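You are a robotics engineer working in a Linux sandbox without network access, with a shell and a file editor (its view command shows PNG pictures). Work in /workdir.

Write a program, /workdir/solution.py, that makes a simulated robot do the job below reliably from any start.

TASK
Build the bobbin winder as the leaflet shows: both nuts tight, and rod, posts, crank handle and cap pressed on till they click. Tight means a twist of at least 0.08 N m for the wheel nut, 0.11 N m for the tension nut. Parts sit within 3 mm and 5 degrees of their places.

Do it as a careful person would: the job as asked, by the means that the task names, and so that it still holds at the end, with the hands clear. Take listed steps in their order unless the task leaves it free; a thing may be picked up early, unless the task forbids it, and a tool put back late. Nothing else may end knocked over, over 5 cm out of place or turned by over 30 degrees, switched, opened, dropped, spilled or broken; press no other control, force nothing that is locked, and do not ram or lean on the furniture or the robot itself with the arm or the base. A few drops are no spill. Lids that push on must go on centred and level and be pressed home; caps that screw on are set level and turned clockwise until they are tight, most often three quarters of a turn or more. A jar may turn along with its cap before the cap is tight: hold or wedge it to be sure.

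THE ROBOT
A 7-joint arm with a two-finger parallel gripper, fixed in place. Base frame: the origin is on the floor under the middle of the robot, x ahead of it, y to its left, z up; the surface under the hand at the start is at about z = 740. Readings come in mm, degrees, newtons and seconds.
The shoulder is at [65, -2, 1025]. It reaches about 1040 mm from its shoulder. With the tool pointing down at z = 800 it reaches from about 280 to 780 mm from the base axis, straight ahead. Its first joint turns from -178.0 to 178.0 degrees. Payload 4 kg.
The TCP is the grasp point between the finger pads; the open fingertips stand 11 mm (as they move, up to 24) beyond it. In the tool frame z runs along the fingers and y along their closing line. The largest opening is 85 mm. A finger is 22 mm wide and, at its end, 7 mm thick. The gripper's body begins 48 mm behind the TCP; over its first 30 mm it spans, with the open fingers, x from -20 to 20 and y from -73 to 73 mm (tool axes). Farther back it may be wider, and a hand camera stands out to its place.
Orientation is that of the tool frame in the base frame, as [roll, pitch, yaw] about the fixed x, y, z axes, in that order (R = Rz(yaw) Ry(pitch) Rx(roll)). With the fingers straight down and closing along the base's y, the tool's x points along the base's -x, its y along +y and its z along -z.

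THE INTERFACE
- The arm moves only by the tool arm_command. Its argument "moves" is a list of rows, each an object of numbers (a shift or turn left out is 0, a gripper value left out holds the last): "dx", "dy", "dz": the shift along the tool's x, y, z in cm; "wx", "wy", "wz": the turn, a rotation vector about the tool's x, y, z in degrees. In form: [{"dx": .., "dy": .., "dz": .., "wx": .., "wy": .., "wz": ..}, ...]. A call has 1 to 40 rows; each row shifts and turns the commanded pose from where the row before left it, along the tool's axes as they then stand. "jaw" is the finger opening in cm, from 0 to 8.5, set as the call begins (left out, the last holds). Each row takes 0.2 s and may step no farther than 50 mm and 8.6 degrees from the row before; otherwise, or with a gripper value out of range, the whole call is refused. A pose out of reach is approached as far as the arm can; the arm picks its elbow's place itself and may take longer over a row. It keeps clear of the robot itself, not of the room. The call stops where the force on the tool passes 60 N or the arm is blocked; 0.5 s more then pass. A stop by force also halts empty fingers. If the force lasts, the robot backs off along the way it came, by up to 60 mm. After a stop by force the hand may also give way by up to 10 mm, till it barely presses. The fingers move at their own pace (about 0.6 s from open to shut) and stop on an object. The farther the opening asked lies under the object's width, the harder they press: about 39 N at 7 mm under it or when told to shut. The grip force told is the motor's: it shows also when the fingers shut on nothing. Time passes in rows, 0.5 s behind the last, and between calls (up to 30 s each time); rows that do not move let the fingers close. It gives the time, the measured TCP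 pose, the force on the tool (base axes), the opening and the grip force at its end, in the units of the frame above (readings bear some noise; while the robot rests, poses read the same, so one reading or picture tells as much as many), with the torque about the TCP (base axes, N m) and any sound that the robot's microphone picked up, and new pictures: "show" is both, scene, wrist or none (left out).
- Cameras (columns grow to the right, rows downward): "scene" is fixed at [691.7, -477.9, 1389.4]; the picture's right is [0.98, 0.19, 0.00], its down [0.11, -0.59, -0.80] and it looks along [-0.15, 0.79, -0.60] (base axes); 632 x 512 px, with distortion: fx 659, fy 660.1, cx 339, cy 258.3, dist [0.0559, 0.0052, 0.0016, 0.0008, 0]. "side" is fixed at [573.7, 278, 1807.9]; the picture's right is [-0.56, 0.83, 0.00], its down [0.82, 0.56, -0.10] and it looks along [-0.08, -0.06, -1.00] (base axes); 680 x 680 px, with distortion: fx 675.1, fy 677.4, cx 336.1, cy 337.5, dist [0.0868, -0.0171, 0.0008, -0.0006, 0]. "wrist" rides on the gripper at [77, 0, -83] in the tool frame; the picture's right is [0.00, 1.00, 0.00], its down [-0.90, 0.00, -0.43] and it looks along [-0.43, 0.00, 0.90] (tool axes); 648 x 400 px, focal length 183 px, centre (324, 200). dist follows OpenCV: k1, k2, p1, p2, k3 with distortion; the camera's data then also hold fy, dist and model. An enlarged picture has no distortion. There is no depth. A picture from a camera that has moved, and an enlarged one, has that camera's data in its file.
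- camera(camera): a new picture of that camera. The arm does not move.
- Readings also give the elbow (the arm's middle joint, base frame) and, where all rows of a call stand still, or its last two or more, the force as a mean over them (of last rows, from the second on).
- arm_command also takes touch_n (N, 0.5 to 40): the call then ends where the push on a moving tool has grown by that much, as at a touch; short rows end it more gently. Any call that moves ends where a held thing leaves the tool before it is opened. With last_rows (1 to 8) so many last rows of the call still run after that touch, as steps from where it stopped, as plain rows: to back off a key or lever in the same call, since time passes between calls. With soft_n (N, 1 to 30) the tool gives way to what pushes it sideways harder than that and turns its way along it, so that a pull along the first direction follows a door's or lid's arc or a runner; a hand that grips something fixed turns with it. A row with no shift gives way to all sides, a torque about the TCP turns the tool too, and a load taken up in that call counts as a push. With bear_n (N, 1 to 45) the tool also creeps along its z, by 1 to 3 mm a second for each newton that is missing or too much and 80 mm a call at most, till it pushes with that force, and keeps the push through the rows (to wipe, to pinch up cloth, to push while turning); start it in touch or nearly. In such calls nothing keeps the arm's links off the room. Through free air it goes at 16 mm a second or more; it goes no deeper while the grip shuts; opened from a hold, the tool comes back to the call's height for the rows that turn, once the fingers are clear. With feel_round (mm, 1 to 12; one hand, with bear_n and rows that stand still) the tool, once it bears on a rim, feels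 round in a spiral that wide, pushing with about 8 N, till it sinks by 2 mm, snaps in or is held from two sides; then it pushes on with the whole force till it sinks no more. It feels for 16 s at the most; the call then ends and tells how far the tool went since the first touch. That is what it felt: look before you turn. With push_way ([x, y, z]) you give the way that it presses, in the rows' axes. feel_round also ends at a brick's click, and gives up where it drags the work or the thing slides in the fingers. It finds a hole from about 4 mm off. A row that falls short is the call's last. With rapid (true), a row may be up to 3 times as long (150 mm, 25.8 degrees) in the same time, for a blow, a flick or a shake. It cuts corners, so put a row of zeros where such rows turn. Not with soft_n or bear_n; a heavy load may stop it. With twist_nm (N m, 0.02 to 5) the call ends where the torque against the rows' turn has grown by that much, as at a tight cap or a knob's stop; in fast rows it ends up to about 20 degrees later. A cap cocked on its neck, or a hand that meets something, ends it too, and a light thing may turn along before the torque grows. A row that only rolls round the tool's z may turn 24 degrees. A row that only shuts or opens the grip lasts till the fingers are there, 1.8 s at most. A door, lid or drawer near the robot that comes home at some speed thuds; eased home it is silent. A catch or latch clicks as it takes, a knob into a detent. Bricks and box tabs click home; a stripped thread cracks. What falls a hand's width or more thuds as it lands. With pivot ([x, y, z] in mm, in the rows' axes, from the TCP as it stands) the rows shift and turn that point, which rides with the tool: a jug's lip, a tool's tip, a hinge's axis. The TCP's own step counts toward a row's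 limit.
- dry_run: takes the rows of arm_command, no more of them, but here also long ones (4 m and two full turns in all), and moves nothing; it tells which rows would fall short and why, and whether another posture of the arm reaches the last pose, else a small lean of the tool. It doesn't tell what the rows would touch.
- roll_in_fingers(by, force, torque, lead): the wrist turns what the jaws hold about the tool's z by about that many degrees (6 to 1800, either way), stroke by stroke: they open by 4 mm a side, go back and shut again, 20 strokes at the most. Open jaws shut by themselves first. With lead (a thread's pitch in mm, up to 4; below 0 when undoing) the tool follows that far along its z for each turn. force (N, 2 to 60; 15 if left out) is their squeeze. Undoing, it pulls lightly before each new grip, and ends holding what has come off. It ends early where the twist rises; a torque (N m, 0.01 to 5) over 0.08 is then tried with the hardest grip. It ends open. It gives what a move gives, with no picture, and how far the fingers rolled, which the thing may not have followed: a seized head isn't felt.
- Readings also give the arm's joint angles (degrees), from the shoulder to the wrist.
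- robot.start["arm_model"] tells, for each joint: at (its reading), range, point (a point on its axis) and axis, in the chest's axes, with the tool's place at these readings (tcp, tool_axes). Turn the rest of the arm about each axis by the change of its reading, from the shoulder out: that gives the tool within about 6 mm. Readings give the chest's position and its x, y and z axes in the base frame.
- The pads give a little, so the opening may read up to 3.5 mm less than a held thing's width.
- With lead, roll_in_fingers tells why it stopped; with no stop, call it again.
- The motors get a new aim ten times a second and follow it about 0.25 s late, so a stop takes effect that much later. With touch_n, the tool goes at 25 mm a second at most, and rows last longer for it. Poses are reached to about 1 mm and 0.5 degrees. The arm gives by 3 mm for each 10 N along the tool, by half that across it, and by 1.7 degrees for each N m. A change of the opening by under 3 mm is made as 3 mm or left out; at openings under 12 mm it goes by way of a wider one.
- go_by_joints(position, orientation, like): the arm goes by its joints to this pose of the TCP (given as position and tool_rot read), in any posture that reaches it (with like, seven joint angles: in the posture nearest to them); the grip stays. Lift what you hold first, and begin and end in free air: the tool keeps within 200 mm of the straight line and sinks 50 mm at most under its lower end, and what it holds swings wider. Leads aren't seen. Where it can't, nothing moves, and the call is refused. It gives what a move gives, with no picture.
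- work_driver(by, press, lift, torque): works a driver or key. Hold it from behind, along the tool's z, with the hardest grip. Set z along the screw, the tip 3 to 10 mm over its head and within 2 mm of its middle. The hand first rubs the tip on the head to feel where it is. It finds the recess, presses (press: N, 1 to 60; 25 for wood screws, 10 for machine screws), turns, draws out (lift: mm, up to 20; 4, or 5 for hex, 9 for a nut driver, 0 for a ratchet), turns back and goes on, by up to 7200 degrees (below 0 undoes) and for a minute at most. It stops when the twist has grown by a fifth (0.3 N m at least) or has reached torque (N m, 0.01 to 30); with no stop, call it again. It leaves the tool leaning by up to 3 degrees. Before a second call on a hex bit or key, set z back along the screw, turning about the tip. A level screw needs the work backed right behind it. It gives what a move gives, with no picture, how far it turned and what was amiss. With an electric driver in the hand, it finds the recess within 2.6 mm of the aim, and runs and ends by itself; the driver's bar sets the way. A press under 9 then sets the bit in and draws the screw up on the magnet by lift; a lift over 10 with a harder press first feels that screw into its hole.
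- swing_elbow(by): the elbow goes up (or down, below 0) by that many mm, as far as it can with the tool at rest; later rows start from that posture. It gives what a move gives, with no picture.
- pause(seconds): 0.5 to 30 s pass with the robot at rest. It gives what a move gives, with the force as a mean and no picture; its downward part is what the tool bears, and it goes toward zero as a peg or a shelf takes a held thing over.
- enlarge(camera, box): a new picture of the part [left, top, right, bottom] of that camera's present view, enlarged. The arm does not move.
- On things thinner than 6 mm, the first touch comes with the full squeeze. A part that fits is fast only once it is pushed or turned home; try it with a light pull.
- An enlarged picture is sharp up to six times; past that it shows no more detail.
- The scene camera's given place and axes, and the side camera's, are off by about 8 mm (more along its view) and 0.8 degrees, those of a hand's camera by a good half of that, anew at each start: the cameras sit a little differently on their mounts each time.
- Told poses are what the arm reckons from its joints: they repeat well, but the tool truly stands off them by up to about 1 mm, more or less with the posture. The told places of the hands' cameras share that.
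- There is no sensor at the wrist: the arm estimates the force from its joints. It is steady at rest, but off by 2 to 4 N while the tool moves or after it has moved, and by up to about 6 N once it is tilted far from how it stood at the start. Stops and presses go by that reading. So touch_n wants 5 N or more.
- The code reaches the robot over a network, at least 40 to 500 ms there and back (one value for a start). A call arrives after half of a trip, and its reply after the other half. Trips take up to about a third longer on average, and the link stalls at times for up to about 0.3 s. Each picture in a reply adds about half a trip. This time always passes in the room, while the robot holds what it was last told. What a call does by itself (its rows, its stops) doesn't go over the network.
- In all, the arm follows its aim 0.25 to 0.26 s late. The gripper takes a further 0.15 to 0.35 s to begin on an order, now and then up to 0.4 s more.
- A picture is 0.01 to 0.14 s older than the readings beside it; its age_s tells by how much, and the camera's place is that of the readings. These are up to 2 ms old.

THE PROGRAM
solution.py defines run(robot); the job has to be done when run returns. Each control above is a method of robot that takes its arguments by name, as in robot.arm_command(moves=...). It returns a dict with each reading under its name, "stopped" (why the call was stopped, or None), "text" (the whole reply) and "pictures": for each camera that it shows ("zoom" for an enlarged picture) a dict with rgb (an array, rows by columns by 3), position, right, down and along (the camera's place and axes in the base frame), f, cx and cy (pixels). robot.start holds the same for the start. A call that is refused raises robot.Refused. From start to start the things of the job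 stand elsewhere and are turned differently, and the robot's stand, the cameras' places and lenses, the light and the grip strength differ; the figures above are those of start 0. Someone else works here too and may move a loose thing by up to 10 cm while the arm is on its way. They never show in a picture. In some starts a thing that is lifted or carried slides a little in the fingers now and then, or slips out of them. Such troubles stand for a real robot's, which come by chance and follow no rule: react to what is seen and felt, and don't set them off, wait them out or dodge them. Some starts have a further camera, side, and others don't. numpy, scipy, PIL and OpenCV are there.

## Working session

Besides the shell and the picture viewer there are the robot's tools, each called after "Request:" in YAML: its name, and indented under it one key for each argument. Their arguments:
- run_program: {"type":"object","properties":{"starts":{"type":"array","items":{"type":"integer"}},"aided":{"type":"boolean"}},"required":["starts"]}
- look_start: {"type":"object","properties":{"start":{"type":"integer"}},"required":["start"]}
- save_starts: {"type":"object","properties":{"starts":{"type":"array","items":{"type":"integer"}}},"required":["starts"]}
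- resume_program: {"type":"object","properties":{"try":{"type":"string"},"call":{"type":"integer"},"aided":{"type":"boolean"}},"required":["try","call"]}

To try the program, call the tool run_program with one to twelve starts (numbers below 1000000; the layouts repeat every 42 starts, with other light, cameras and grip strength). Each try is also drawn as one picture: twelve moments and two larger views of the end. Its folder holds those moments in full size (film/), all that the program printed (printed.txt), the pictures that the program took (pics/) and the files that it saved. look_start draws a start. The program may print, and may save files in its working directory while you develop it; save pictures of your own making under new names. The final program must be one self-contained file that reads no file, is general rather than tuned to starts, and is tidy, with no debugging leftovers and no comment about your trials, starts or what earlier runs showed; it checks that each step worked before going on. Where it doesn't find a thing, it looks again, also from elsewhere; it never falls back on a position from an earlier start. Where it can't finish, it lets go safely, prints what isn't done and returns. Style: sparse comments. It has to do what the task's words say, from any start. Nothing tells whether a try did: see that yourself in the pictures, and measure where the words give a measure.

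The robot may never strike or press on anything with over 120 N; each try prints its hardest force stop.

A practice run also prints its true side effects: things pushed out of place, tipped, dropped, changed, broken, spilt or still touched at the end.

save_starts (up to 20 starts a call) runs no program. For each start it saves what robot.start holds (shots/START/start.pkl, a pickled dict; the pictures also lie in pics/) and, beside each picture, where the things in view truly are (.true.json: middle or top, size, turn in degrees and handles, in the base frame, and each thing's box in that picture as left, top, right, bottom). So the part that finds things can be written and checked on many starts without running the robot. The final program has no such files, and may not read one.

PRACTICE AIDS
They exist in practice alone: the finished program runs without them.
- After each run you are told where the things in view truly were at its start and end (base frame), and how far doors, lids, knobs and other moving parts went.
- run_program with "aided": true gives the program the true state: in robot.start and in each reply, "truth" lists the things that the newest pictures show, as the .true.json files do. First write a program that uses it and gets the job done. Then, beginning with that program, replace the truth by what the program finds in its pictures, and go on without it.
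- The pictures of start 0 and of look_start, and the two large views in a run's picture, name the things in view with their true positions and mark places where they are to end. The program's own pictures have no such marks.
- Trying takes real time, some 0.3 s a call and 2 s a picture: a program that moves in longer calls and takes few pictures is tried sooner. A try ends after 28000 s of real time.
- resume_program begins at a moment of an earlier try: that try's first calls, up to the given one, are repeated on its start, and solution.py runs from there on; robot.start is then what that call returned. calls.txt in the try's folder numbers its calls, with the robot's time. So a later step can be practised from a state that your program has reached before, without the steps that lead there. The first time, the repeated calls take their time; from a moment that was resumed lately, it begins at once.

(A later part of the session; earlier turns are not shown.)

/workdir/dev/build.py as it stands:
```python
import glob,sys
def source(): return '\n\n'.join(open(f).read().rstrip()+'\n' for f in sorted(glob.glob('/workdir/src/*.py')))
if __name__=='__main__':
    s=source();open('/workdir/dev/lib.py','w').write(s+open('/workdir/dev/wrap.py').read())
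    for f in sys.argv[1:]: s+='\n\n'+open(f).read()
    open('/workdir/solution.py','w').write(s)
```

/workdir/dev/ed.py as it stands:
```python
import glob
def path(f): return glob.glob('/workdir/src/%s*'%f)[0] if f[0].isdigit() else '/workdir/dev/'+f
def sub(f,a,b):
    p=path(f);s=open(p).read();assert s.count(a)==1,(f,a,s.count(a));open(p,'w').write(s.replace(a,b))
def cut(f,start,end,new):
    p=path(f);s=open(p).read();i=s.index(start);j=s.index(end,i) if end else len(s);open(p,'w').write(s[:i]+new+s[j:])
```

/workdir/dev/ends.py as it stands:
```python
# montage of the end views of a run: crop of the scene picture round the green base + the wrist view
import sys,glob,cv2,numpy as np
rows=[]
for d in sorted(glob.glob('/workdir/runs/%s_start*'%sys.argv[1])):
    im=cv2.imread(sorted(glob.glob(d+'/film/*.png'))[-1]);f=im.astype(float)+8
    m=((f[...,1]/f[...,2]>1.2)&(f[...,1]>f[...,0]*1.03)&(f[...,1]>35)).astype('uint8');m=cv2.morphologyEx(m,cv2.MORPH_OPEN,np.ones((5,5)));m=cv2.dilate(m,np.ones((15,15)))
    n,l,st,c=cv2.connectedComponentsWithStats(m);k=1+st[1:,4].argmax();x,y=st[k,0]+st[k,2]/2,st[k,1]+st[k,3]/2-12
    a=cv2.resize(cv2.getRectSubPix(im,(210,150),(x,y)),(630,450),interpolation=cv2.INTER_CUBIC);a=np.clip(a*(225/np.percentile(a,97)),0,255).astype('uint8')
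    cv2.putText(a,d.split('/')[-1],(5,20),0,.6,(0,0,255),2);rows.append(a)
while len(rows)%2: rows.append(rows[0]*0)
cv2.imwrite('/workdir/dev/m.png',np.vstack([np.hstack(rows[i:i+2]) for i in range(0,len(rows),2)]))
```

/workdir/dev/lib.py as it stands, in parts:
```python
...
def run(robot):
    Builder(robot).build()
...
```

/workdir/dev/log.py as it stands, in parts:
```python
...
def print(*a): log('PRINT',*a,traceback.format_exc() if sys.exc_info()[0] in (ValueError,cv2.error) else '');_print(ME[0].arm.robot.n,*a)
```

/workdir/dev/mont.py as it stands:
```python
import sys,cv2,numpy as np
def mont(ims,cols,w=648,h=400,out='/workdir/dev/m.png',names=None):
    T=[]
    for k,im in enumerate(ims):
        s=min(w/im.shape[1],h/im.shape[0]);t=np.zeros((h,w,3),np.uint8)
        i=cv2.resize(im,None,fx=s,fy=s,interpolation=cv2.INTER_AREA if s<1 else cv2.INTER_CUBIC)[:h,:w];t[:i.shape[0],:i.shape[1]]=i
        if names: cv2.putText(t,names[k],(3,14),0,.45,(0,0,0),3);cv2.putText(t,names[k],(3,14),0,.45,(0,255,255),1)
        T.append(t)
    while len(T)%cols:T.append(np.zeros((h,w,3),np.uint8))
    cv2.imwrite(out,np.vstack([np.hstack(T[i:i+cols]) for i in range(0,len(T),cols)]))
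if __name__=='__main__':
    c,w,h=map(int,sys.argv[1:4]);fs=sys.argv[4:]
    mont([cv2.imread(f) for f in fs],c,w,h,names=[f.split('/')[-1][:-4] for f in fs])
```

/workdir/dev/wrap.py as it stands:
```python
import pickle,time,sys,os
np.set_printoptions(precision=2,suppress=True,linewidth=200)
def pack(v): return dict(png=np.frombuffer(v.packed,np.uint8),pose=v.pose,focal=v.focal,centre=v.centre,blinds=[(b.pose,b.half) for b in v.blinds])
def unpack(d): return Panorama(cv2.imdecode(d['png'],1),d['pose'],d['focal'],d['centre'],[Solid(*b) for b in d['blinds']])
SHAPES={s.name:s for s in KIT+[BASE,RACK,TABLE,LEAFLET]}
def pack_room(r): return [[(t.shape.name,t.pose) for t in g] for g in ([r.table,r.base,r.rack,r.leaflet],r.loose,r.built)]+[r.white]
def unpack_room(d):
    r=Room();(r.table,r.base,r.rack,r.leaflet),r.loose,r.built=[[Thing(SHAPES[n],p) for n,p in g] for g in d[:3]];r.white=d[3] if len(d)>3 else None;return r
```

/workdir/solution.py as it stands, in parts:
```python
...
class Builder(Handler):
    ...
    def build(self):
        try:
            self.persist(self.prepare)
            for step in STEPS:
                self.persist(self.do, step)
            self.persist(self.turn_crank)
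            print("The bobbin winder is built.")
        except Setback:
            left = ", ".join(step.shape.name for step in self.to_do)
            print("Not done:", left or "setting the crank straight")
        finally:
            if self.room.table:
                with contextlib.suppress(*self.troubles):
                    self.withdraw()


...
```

View /workdir/dev/m.png

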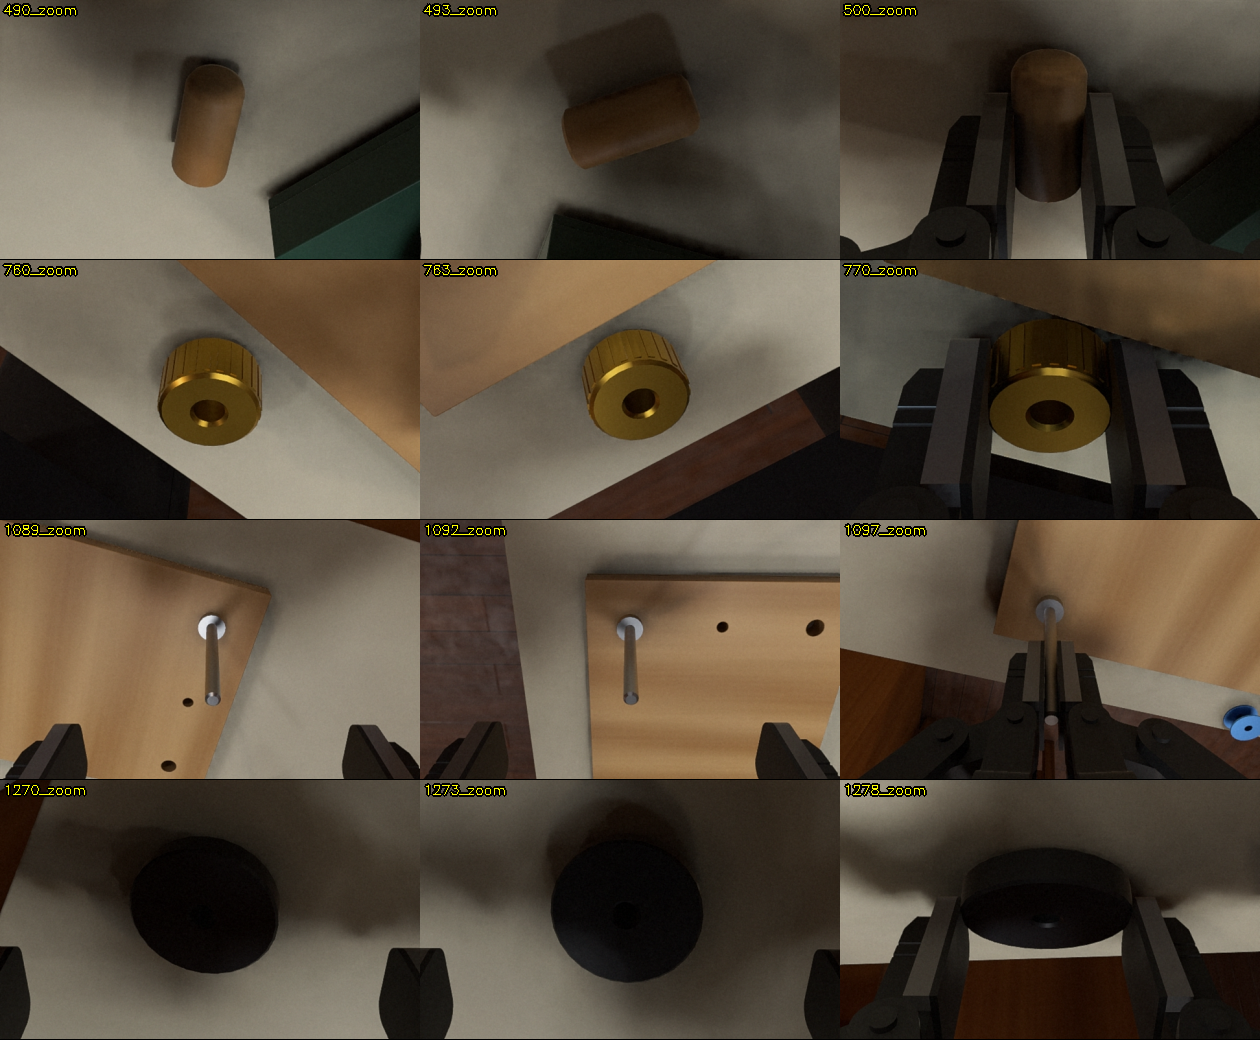

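```bash
cd /workdir/dev && python3 - <<'F'
from ed import *
sub('90','print("The bobbin winder is built.")','print(f"The bobbin winder is built; {self.arm.clicks} clicks were heard.")')
F
cd .. && python3 dev/build.py && diff solution.py dev/solution_046.py; cp solution.py dev/solution_047.py
```

```text
2029c2029
<             print(f"The bobbin winder is built; {self.arm.clicks} clicks were heard.")
---
>             print("The bobbin winder is built.")
```

Request:
run_program:
  starts: [26,27,28,29,30,31]

```text
start 26: the program ran to its end; ended at 2184 s after 945 calls; force stops 0; side effects: none; picture: runs/047_start26/film.png
truly, at the start (base frame, mm): winder base middle [503.0, -205.0, 775.0], turned -90.0 degrees; brass collar middle [580.0, 75.0, 761.0], turned 141.0 degrees; brass collar middle [671.0, 75.0, 745.0], turned 53.0 degrees; drive wheel middle [536.0, -504.0, 753.0], turned 86.0 degrees; tyred spindle middle [383.0, 202.0, 764.0], turned -122.0 degrees; tension disc middle [389.0, 85.0, 766.0], turned -90.0 degrees; tension disc middle [389.0, 27.0, 766.0], turned -90.0 degrees; tension spring middle [477.0, 161.0, 764.0], turned -114.0 degrees; spool seat middle [384.0, -357.0, 744.0], turned 101.0 degrees; large spool middle [415.0, -552.0, 769.0], turned 157.0 degrees; metal bobbin middle [375.0, -69.0, 745.0], turned -125.0 degrees; metal bobbin middle [425.0, 196.0, 745.0], turned -10.0 degrees; metal bobbin middle [330.0, 108.0, 745.0], turned -140.0 degrees; wheel nut middle [627.0, -18.0, 746.0], turned -115.0 degrees; crank handle middle [414.0, -453.0, 748.0], turned -123.0 degrees; tension nut middle [712.0, 63.0, 746.0], turned -70.0 degrees
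truly, at the end (base frame, mm): winder base middle [503.0, -205.0, 775.0], turned -90.0 degrees; brass collar middle [510.0, -297.0, 767.0], turned -51.0 degrees; brass collar middle [511.0, -235.0, 767.0], turned -38.0 degrees; drive wheel middle [511.0, -297.0, 785.0], turned -92.0 degrees; tyred spindle middle [510.0, -235.0, 796.0], turned 146.0 degrees; tension disc middle [462.0, -143.0, 777.0], turned 173.0 degrees; tension disc middle [461.0, -142.0, 772.0], turned 172.0 degrees; tension spring middle [462.0, -142.0, 788.0], turned 156.0 degrees; spool seat middle [540.0, -97.0, 773.0], turned -47.0 degrees; large spool middle [540.0, -97.0, 806.0], turned 67.0 degrees; metal bobbin middle [550.0, -155.0, 767.0], turned 174.0 degrees; metal bobbin middle [510.0, -235.0, 813.0], turned -145.0 degrees; metal bobbin middle [553.0, -197.0, 767.0], turned 83.0 degrees; wheel nut middle [510.0, -297.0, 806.0], turned -100.0 degrees; crank handle middle [509.0, -336.0, 800.0], turned 92.0 degrees; tension nut middle [462.0, -143.0, 802.0], turned -176.0 degrees
The bobbin winder is built; 5 clicks were heard.

start 27: the program ran to its end; ended at 2019 s after 1204 calls; force stops 0; side effects: none; picture: runs/047_start27/film.png
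truly, at the start (base frame, mm): winder base middle [418.0, 331.0, 775.0], turned 44.0 degrees; brass collar middle [233.0, 721.0, 745.0], turned -178.0 degrees; brass collar middle [141.0, 421.0, 745.0], turned -115.0 degrees; drive wheel middle [564.0, 115.0, 753.0], turned -143.0 degrees; tyred spindle middle [197.0, 523.0, 780.0], turned -120.0 degrees; tension disc middle [144.0, 477.0, 766.0], turned -45.0 degrees; tension disc middle [185.0, 436.0, 766.0], turned -45.0 degrees; tension spring middle [100.0, 441.0, 748.0], turned -118.0 degrees; spool seat middle [705.0, 201.0, 744.0], turned -138.0 degrees; large spool middle [596.0, 293.0, 769.0], turned 54.0 degrees; metal bobbin middle [310.0, 417.0, 745.0], turned 147.0 degrees; metal bobbin middle [458.0, 540.0, 745.0], turned 168.0 degrees; metal bobbin middle [59.0, 467.0, 745.0], turned -53.0 degrees; wheel nut middle [403.0, 686.0, 746.0], turned 133.0 degrees; crank handle middle [677.0, 82.0, 748.0], turned 163.0 degrees; tension nut middle [278.0, 340.0, 746.0], turned 8.0 degrees
truly, at the end (base frame, mm): winder base middle [418.0, 331.0, 775.0], turned 44.0 degrees; brass collar middle [434.0, 358.0, 767.0], turned 34.0 degrees; brass collar middle [478.0, 400.0, 767.0], turned -96.0 degrees; drive wheel middle [478.0, 400.0, 785.0], turned 41.0 degrees; tyred spindle middle [434.0, 357.0, 796.0], turned -77.0 degrees; tension disc middle [402.0, 258.0, 777.0], turned 21.0 degrees; tension disc middle [402.0, 258.0, 772.0], turned -76.0 degrees; tension spring middle [402.0, 258.0, 788.0], turned -74.0 degrees; spool seat middle [315.0, 282.0, 773.0], turned 20.0 degrees; large spool middle [315.0, 282.0, 806.0], turned 98.0 degrees; metal bobbin middle [350.0, 329.0, 767.0], turned -178.0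 degrees; metal bobbin middle [378.0, 361.0, 767.0], turned 170.0 degrees; metal bobbin middle [435.0, 357.0, 813.0], turned -85.0 degrees; wheel nut middle [479.0, 400.0, 806.0], turned -145.0 degrees; crank handle middle [508.0, 426.0, 800.0], turned -46.0 degrees; tension nut middle [402.0, 257.0, 802.0], turned -69.0 degrees
Setback: the drive wheel is not where it was.
The bobbin winder is built; 5 clicks were heard.

start 28: the program ran to its end; ended at 2034 s after 1066 calls; force stops 0; side effects: none; picture: runs/047_start28/film.png
truly, at the start (base frame, mm): winder base middle [463.0, 194.0, 775.0], turned -89.0 degrees; brass collar middle [357.0, 564.0, 761.0], turned -71.0 degrees; brass collar middle [461.0, 604.0, 745.0], turned -44.0 degrees; drive wheel middle [298.0, -36.0, 753.0], turned -149.0 degrees; tyred spindle middle [348.0, 350.0, 764.0], turned 126.0 degrees; tension disc middle [339.0, 485.0, 766.0], turned -90.0 degrees; tension disc middle [339.0, 427.0, 766.0], turned -90.0 degrees; tension spring middle [551.0, 391.0, 748.0], turned 98.0 degrees; spool seat middle [482.0, -57.0, 744.0], turned -56.0 degrees; large spool middle [586.0, 319.0, 769.0], turned 162.0 degrees; metal bobbin middle [653.0, 484.0, 745.0], turned 112.0 degrees; metal bobbin middle [528.0, 507.0, 761.0], turned -146.0 degrees; metal bobbin middle [285.0, 559.0, 745.0], turned -167.0 degrees; wheel nut middle [514.0, 447.0, 762.0], turned -115.0 degrees; crank handle middle [297.0, 162.0, 748.0], turned 93.0 degrees; tension nut middle [378.0, 607.0, 746.0], turned 65.0 degrees
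truly, at the end (base frame, mm): winder base middle [463.0, 194.0, 775.0], turned -89.0 degrees; brass collar middle [473.0, 102.0, 767.0], turned -68.0 degrees; brass collar middle [471.0, 164.0, 767.0], turned -133.0 degrees; drive wheel middle [473.0, 102.0, 785.0], turned -89.0 degrees; tyred spindle middle [472.0, 164.0, 796.0], turned 36.0 degrees; tension disc middle [419.0, 255.0, 777.0], turned 174.0 degrees; tension disc middle [419.0, 254.0, 772.0], turned -74.0 degrees; tension spring middle [419.0, 254.0, 788.0], turned -65.0 degrees; spool seat middle [496.0, 302.0, 773.0], turned -18.0 degrees; large spool middle [496.0, 303.0, 806.0], turned 77.0 degrees; metal bobbin middle [513.0, 203.0, 767.0], turned 25.0 degrees; metal bobbin middle [508.0, 244.0, 767.0], turned 110.0 degrees; metal bobbin middle [472.0, 164.0, 813.0], turned 105.0 degrees; wheel nut middle [473.0, 102.0, 806.0], turned 158.0 degrees; crank handle middle [474.0, 63.0, 800.0], turned -75.0 degrees; tension nut middle [420.0, 255.0, 802.0], turned -42.0 degrees
Setback: the spool seat is not where it was.
The bobbin winder is built; 5 clicks were heard.

start 29: the program ran to its end; ended at 1806 s after 967 calls; force stops 0; side effects: none; picture: runs/047_start29/film.png
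truly, at the start (base frame, mm): winder base middle [403.0, -155.0, 775.0], turned -90.0 degrees; brass collar middle [268.0, 250.0, 745.0], turned -114.0 degrees; brass collar middle [241.0, -132.0, 745.0], turned -144.0 degrees; drive wheel middle [635.0, -427.0, 753.0], turned -153.0 degrees; tyred spindle middle [541.0, -132.0, 764.0], turned 24.0 degrees; tension disc middle [289.0, 135.0, 766.0], turned -90.0 degrees; tension disc middle [289.0, 77.0, 766.0], turned -90.0 degrees; tension spring middle [215.0, -35.0, 748.0], turned -100.0 degrees; spool seat middle [291.0, -282.0, 744.0], turned 98.0 degrees; large spool middle [263.0, -195.0, 769.0], turned 20.0 degrees; metal bobbin middle [474.0, 96.0, 761.0], turned 60.0 degrees; metal bobbin middle [249.0, 37.0, 745.0], turned 81.0 degrees; metal bobbin middle [452.0, 176.0, 761.0], turned 38.0 degrees; wheel nut middle [238.0, 164.0, 746.0], turned -147.0 degrees; crank handle middle [385.0, -356.0, 748.0], turned 179.0 degrees; tension nut middle [474.0, 7.0, 746.0], turned 170.0 degrees
truly, at the end (base frame, mm): winder base middle [402.0, -155.0, 775.0], turned -90.0 degrees; brass collar middle [411.0, -247.0, 767.0], turned -161.0 degrees; drive wheel middle [411.0, -247.0, 785.0], turned -89.0 degrees; tyred spindle middle [411.0, -185.0, 796.0], turned -66.0 degrees; tension disc middle [360.0, -93.0, 777.0], turned 180.0 degrees; tension disc middle [360.0, -93.0, 772.0], turned -90.0 degrees; tension spring middle [360.0, -93.0, 788.0], turned -175.0 degrees; spool seat middle [438.0, -47.0, 773.0], turned 160.0 degrees; large spool middle [438.0, -48.0, 806.0], turned -11.0 degrees; metal bobbin middle [448.0, -105.0, 767.0], turned 8.0 degrees; metal bobbin middle [453.0, -147.0, 767.0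], turned 127.0 degrees; metal bobbin middle [411.0, -185.0, 813.0], turned -59.0 degrees; wheel nut middle [411.0, -247.0, 806.0], turned 112.0 degrees; crank handle middle [412.0, -286.0, 800.0], turned -164.0 degrees; tension nut middle [360.0, -94.0, 802.0], turned 24.0 degrees; thread guide middle [360.0, -34.0, 774.0], turned -34.0 degrees
The bobbin winder is built; 5 clicks were heard.

start 30: the program ran to its end; ended at 2896 s after 1559 calls; force stops 0; side effects: none; picture: runs/047_start30/film.png
truly, at the start (base frame, mm): winder base middle [533.0, 165.0, 775.0], turned -50.0 degrees; brass collar middle [170.0, 282.0, 745.0], turned 175.0 degrees; brass collar middle [421.0, 351.0, 761.0], turned 67.0 degrees; drive wheel middle [779.0, -41.0, 753.0], turned -138.0 degrees; tyred spindle middle [428.0, 569.0, 764.0], turned 42.0 degrees; tension disc middle [250.0, 300.0, 766.0], turned -45.0 degrees; tension disc middle [291.0, 259.0, 766.0], turned -45.0 degrees; tension spring middle [221.0, 228.0, 748.0], turned -63.0 degrees; spool seat middle [652.0, -7.0, 744.0], turned -39.0 degrees; large spool middle [582.0, -82.0, 769.0], turned -164.0 degrees; metal bobbin middle [332.0, 515.0, 753.0], turned -77.0 degrees; metal bobbin middle [547.0, 328.0, 745.0], turned -107.0 degrees; metal bobbin middle [327.0, 228.0, 745.0], turned 49.0 degrees; wheel nut middle [204.0, 391.0, 753.0], turned -146.0 degrees; crank handle middle [705.0, -108.0, 748.0], turned 53.0 degrees; tension nut middle [226.0, 444.0, 746.0], turned 99.0 degrees
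truly, at the end (base frame, mm): winder base middle [533.0, 165.0, 775.0], turned -50.0 degrees; brass collar middle [559.0, 146.0, 767.0], turned -12.0 degrees; brass collar middle [599.0, 100.0, 767.0], turned 20.0 degrees; drive wheel middle [599.0, 100.0, 785.0], turned -50.0 degrees; tyred spindle middle [559.0, 146.0, 796.0], turned -9.0 degrees; tension disc middle [462.0, 185.0, 777.0], turned -146.0 degrees; tension disc middle [462.0, 184.0, 772.0], turned -147.0 degrees; tension spring middle [461.0, 185.0, 788.0], turned -147.0 degrees; spool seat middle [491.0, 270.0, 773.0], turned 28.0 degrees; large spool middle [490.0, 270.0, 806.0], turned 145.0 degrees; metal bobbin middle [559.0, 146.0, 813.0], turned 63.0 degrees; metal bobbin middle [566.0, 203.0, 767.0], turned 2.0 degrees; metal bobbin middle [536.0, 232.0, 767.0], turned 33.0 degrees; wheel nut middle [599.0, 100.0, 806.0], turned 34.0 degrees; crank handle middle [624.0, 70.0, 800.0], turned -94.0 degrees; tension nut middle [461.0, 185.0, 802.0], turned -77.0 degrees
Setback: stopped in row 5: the held thing left the tool; the commanded pose is now the measured one.
Setback: there is no way to take the metal bobbin.
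Setback: there is no way to take the metal bobbin.
Setback: there is no way to take the metal bobbin.
The bobbin winder is built; 5 clicks were heard.

start 31: the program ran to its end; ended at 943 s after 876 calls; force stops 0; side effects: none; picture: runs/047_start31/film.png
truly, at the start (base frame, mm): winder base middle [650.0, 305.0, 775.0], turned 0.0 degrees; brass collar middle [256.0, 368.0, 745.0], turned 46.0 degrees; brass collar middle [475.0, 201.0, 745.0], turned 29.0 degrees; drive wheel middle [890.0, 200.0, 753.0], turned -95.0 degrees; tyred spindle middle [426.0, 148.0, 764.0], turned -105.0 degrees; tension disc middle [375.0, 193.0, 766.0], turned 1.0 degrees; tension disc middle [433.0, 194.0, 766.0], turned 1.0 degrees; tension spring middle [278.0, 172.0, 748.0], turned -45.0 degrees; spool seat middle [720.0, 169.0, 744.0], turned 62.0 degrees; large spool middle [918.0, 378.0, 769.0], turned 141.0 degrees; metal bobbin middle [636.0, 136.0, 745.0], turned 86.0 degrees; metal bobbin middle [497.0, 464.0, 745.0], turned -167.0 degrees; metal bobbin middle [573.0, 134.0, 745.0], turned 83.0 degrees; wheel nut middle [549.0, 201.0, 746.0], turned -180.0 degrees; crank handle middle [729.0, 414.0, 748.0], turned 31.0 degrees; tension nut middle [322.0, 488.0, 746.0], turned 117.0 degrees
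truly, at the end (base frame, mm): winder base middle [650.0, 305.0, 775.0], turned 0.0 degrees; brass collar middle [680.0, 312.0, 767.0], turned -96.0 degrees; brass collar middle [742.0, 312.0, 767.0], turned -178.0 degrees; drive wheel middle [742.0, 313.0, 785.0], turned -52.0 degrees; tyred spindle middle [681.0, 313.0, 796.0], turned 179.0 degrees; tension disc middle [375.0, 193.0, 766.0], turned 1.0 degrees; tension disc middle [433.0, 194.0, 766.0], turned 1.0 degrees; tension spring middle [278.0, 172.0, 748.0], turned -45.0 degrees; spool seat middle [720.0, 169.0, 744.0], turned 62.0 degrees; large spool middle [918.0, 378.0, 769.0], turned 141.0 degrees; metal bobbin middle [636.0, 136.0, 745.0], turned 86.0 degrees; metal bobbin middle [497.0, 464.0, 745.0], turned -167.0 degrees; metal bobbin middle [573.0, 134.0, 745.0], turned 83.0 degrees; wheel nut middle [742.0, 313.0, 812.0], turned 109.0 degrees; crank handle middle [729.0, 414.0, 748.0], turned 31.0 degrees; tension nut middle [322.0, 488.0, 746.0], turned 117.0 degrees
Setback: the wheel nut is not where it was.
Setback: there is no room for the hand.
Setback: there is no room for the hand.
Setback: there is no room for the hand.
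Setback: there is no room for the hand.
Setback: there is no room for the hand.
Not done: wheel nut, crank handle, tension disc, tension disc, tension spring, tension nut, white post, red post, spool rod, spool seat, large spool, cap, metal bobbin, metal bobbin, metal bobbin
```

```bash
cd /workdir; sort -k2 -n /tmp/memmon.txt | head -2; python3 dev/ends.py 047
```

```text
00:20 2725
00:24 2747
```

View /workdir/dev/m.png

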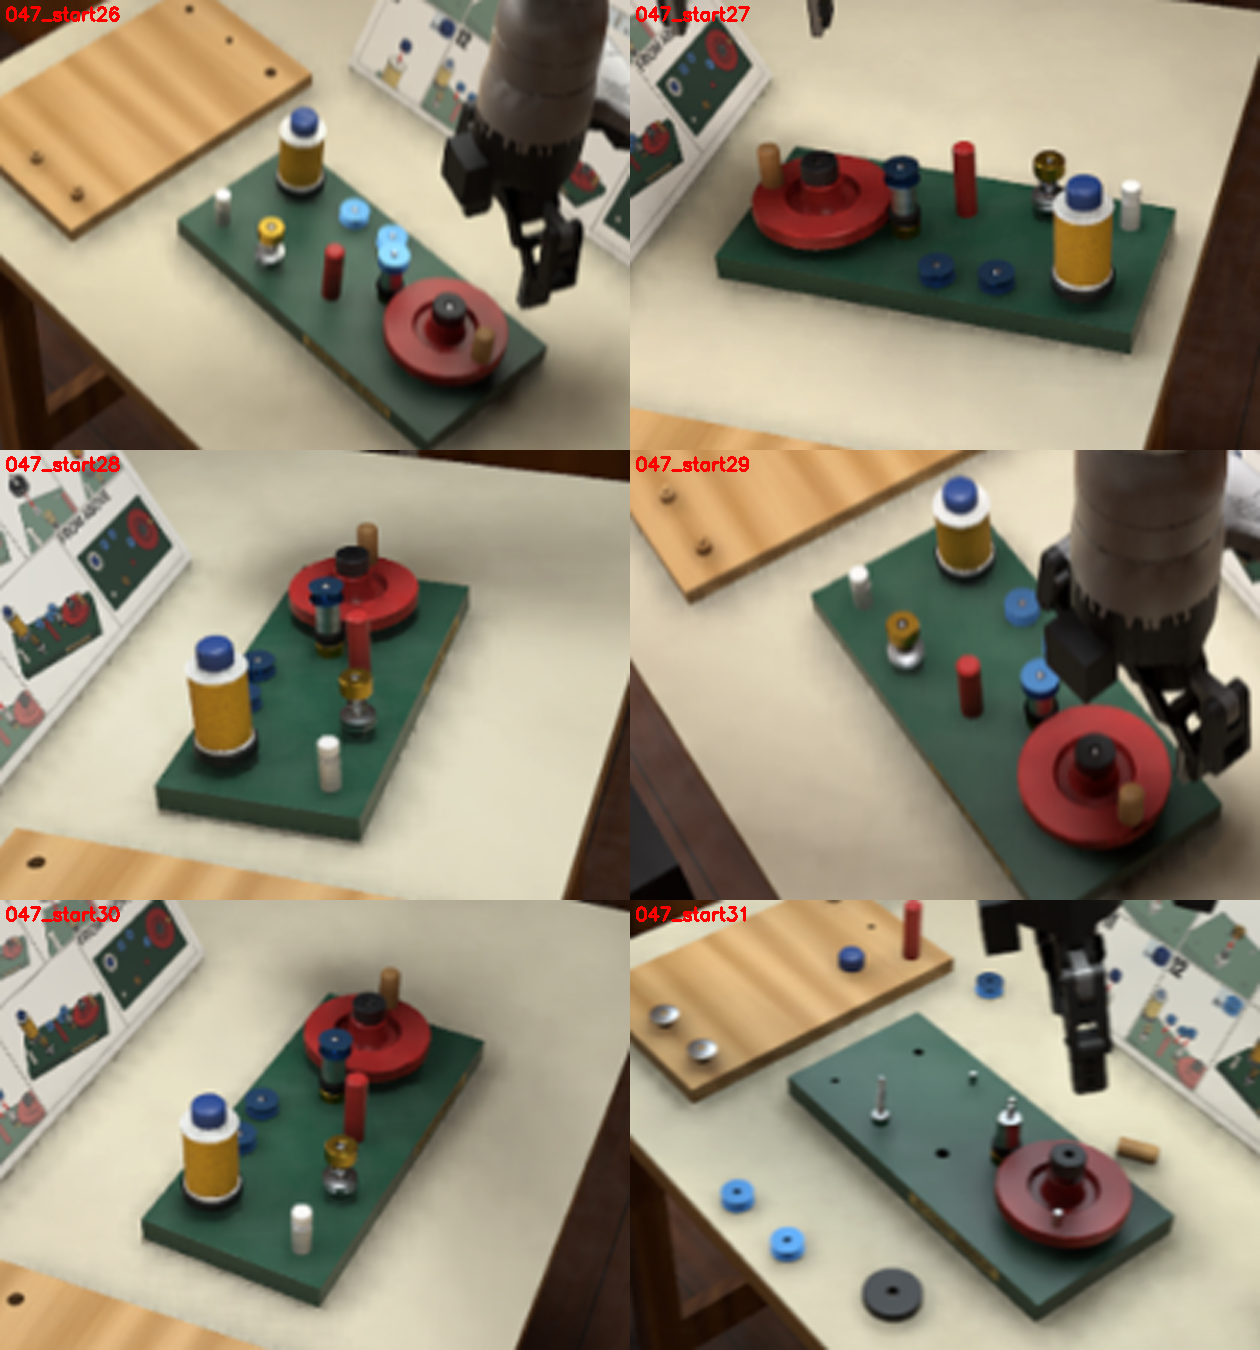

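View /workdir/runs/047_start31/film.png

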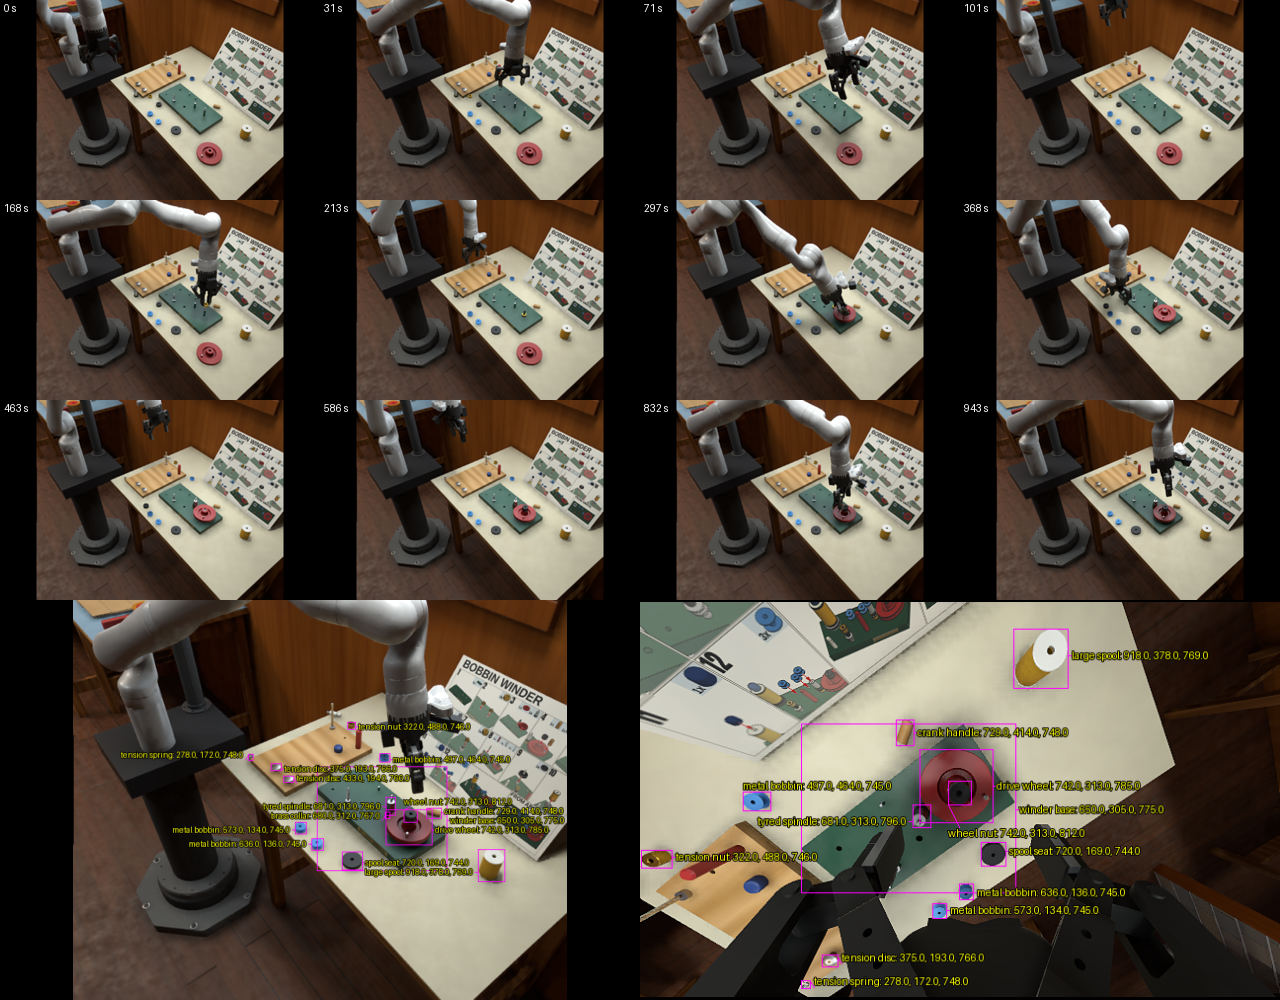

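View /workdir/runs/047_start30/film.png

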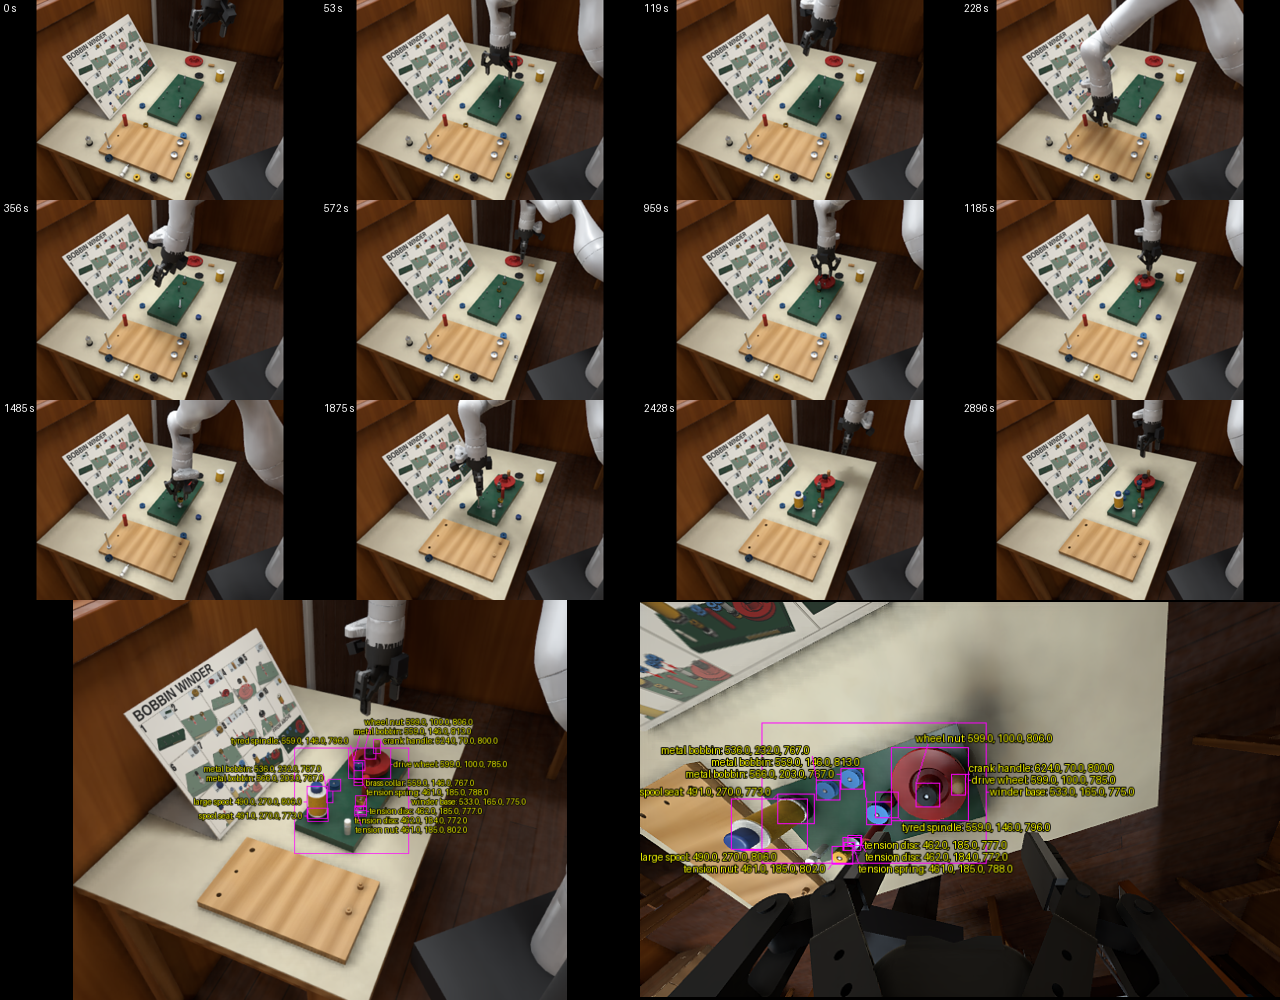

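```bash
cd /workdir && cat > dev/before.py <<'F'
# montage of the pictures taken just before each re-survey of a clean run
import sys,glob,subprocess
d='/workdir/runs/'+sys.argv[1];L=[l.split() for l in open(d+'/calls.txt')];n=0;last=-100;N=[]
for i,l in enumerate(L):
    if l[3] in('camera','enlarge'): n+=1
    if all(x[3]=='enlarge' for x in L[i:i+4]) and len(L[i:i+4])==4:
        if i-last>25: print('survey at call',l[0],l[1],'pic',n);N.append(n)
        last=i
P=[p for p in sorted(glob.glob(d+'/pics/*.png'),key=lambda p:int(p.split('/')[-1].split('_')[0])) if not p.split('/')[-1].startswith('000')]
subprocess.run(['python3','/workdir/dev/mont.py','3','420','260']+[p for n in N[1:] for p in P[n-5:n-2]]+(P[-int(sys.argv[2]):] if len(sys.argv)>2 else []))
F
python3 dev/before.py 047_start30 15
```

```text
survey at call 47 77.6 pic 23
survey at call 202 310.7 pic 115
survey at call 1067 2260.8 pic 369
survey at call 1199 2425.6 pic 464
survey at call 1375 2643.4 pic 589
```

View /workdir/dev/m.png

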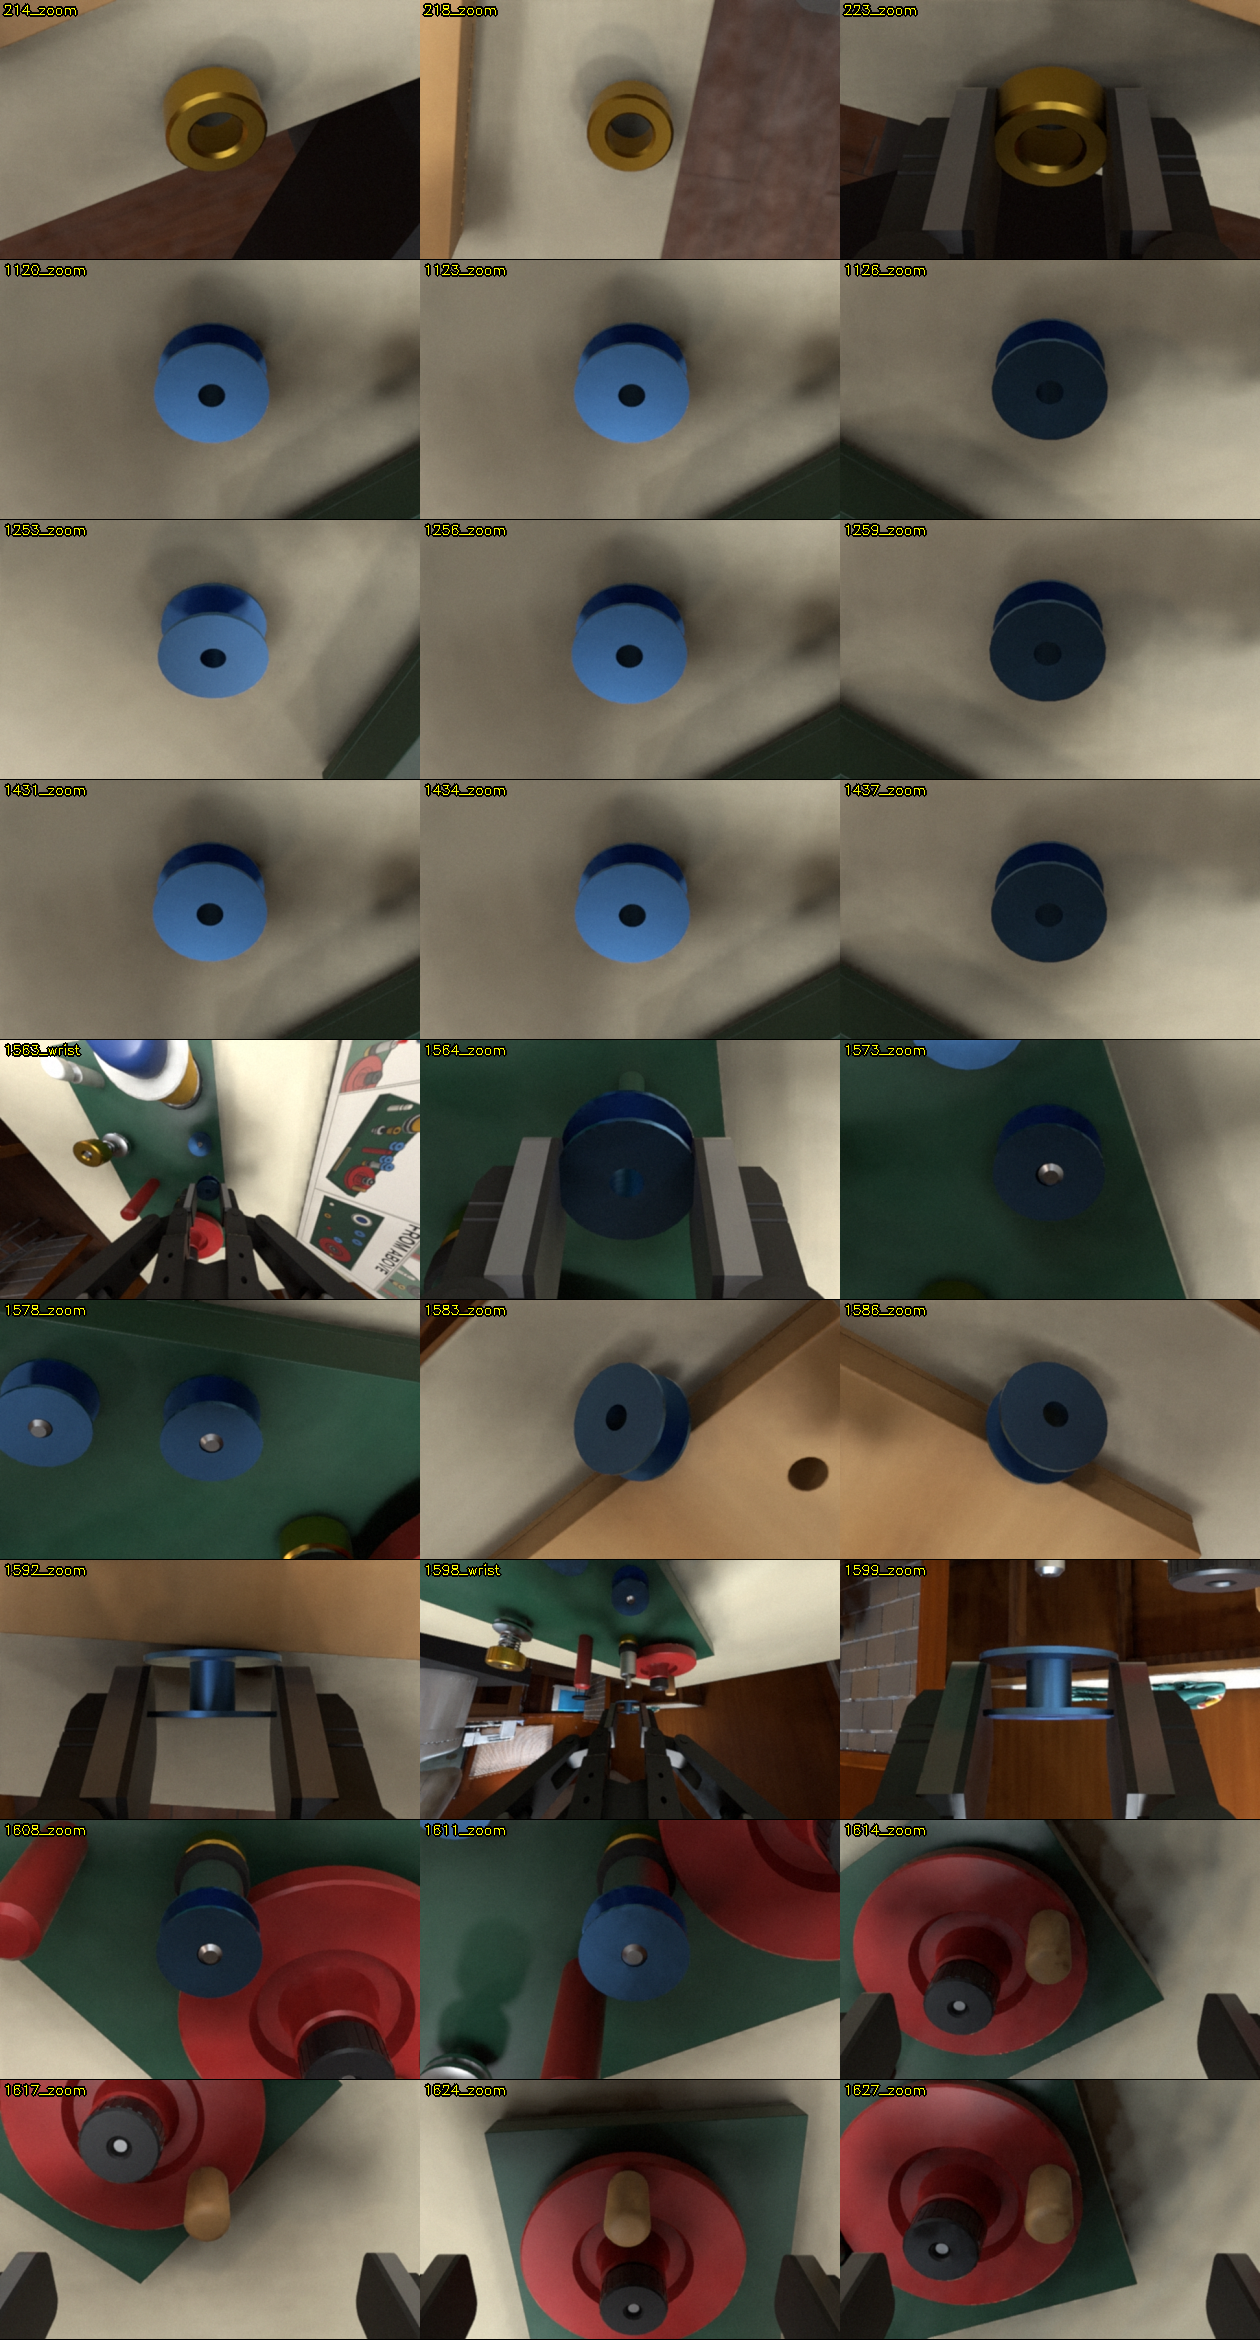

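```bash
cd /workdir && python3 - <<'F'
import glob,subprocess
P=[p for p in sorted(glob.glob('runs/047_start30/pics/*.png'),key=lambda p:int(p.split('/')[-1].split('_')[0])) if not p.split('/')[-1].startswith('000')]
subprocess.run(['python3','dev/mont.py','4','300','185']+P[464-2-24:464-2])
F
```

```text
(no output)
```

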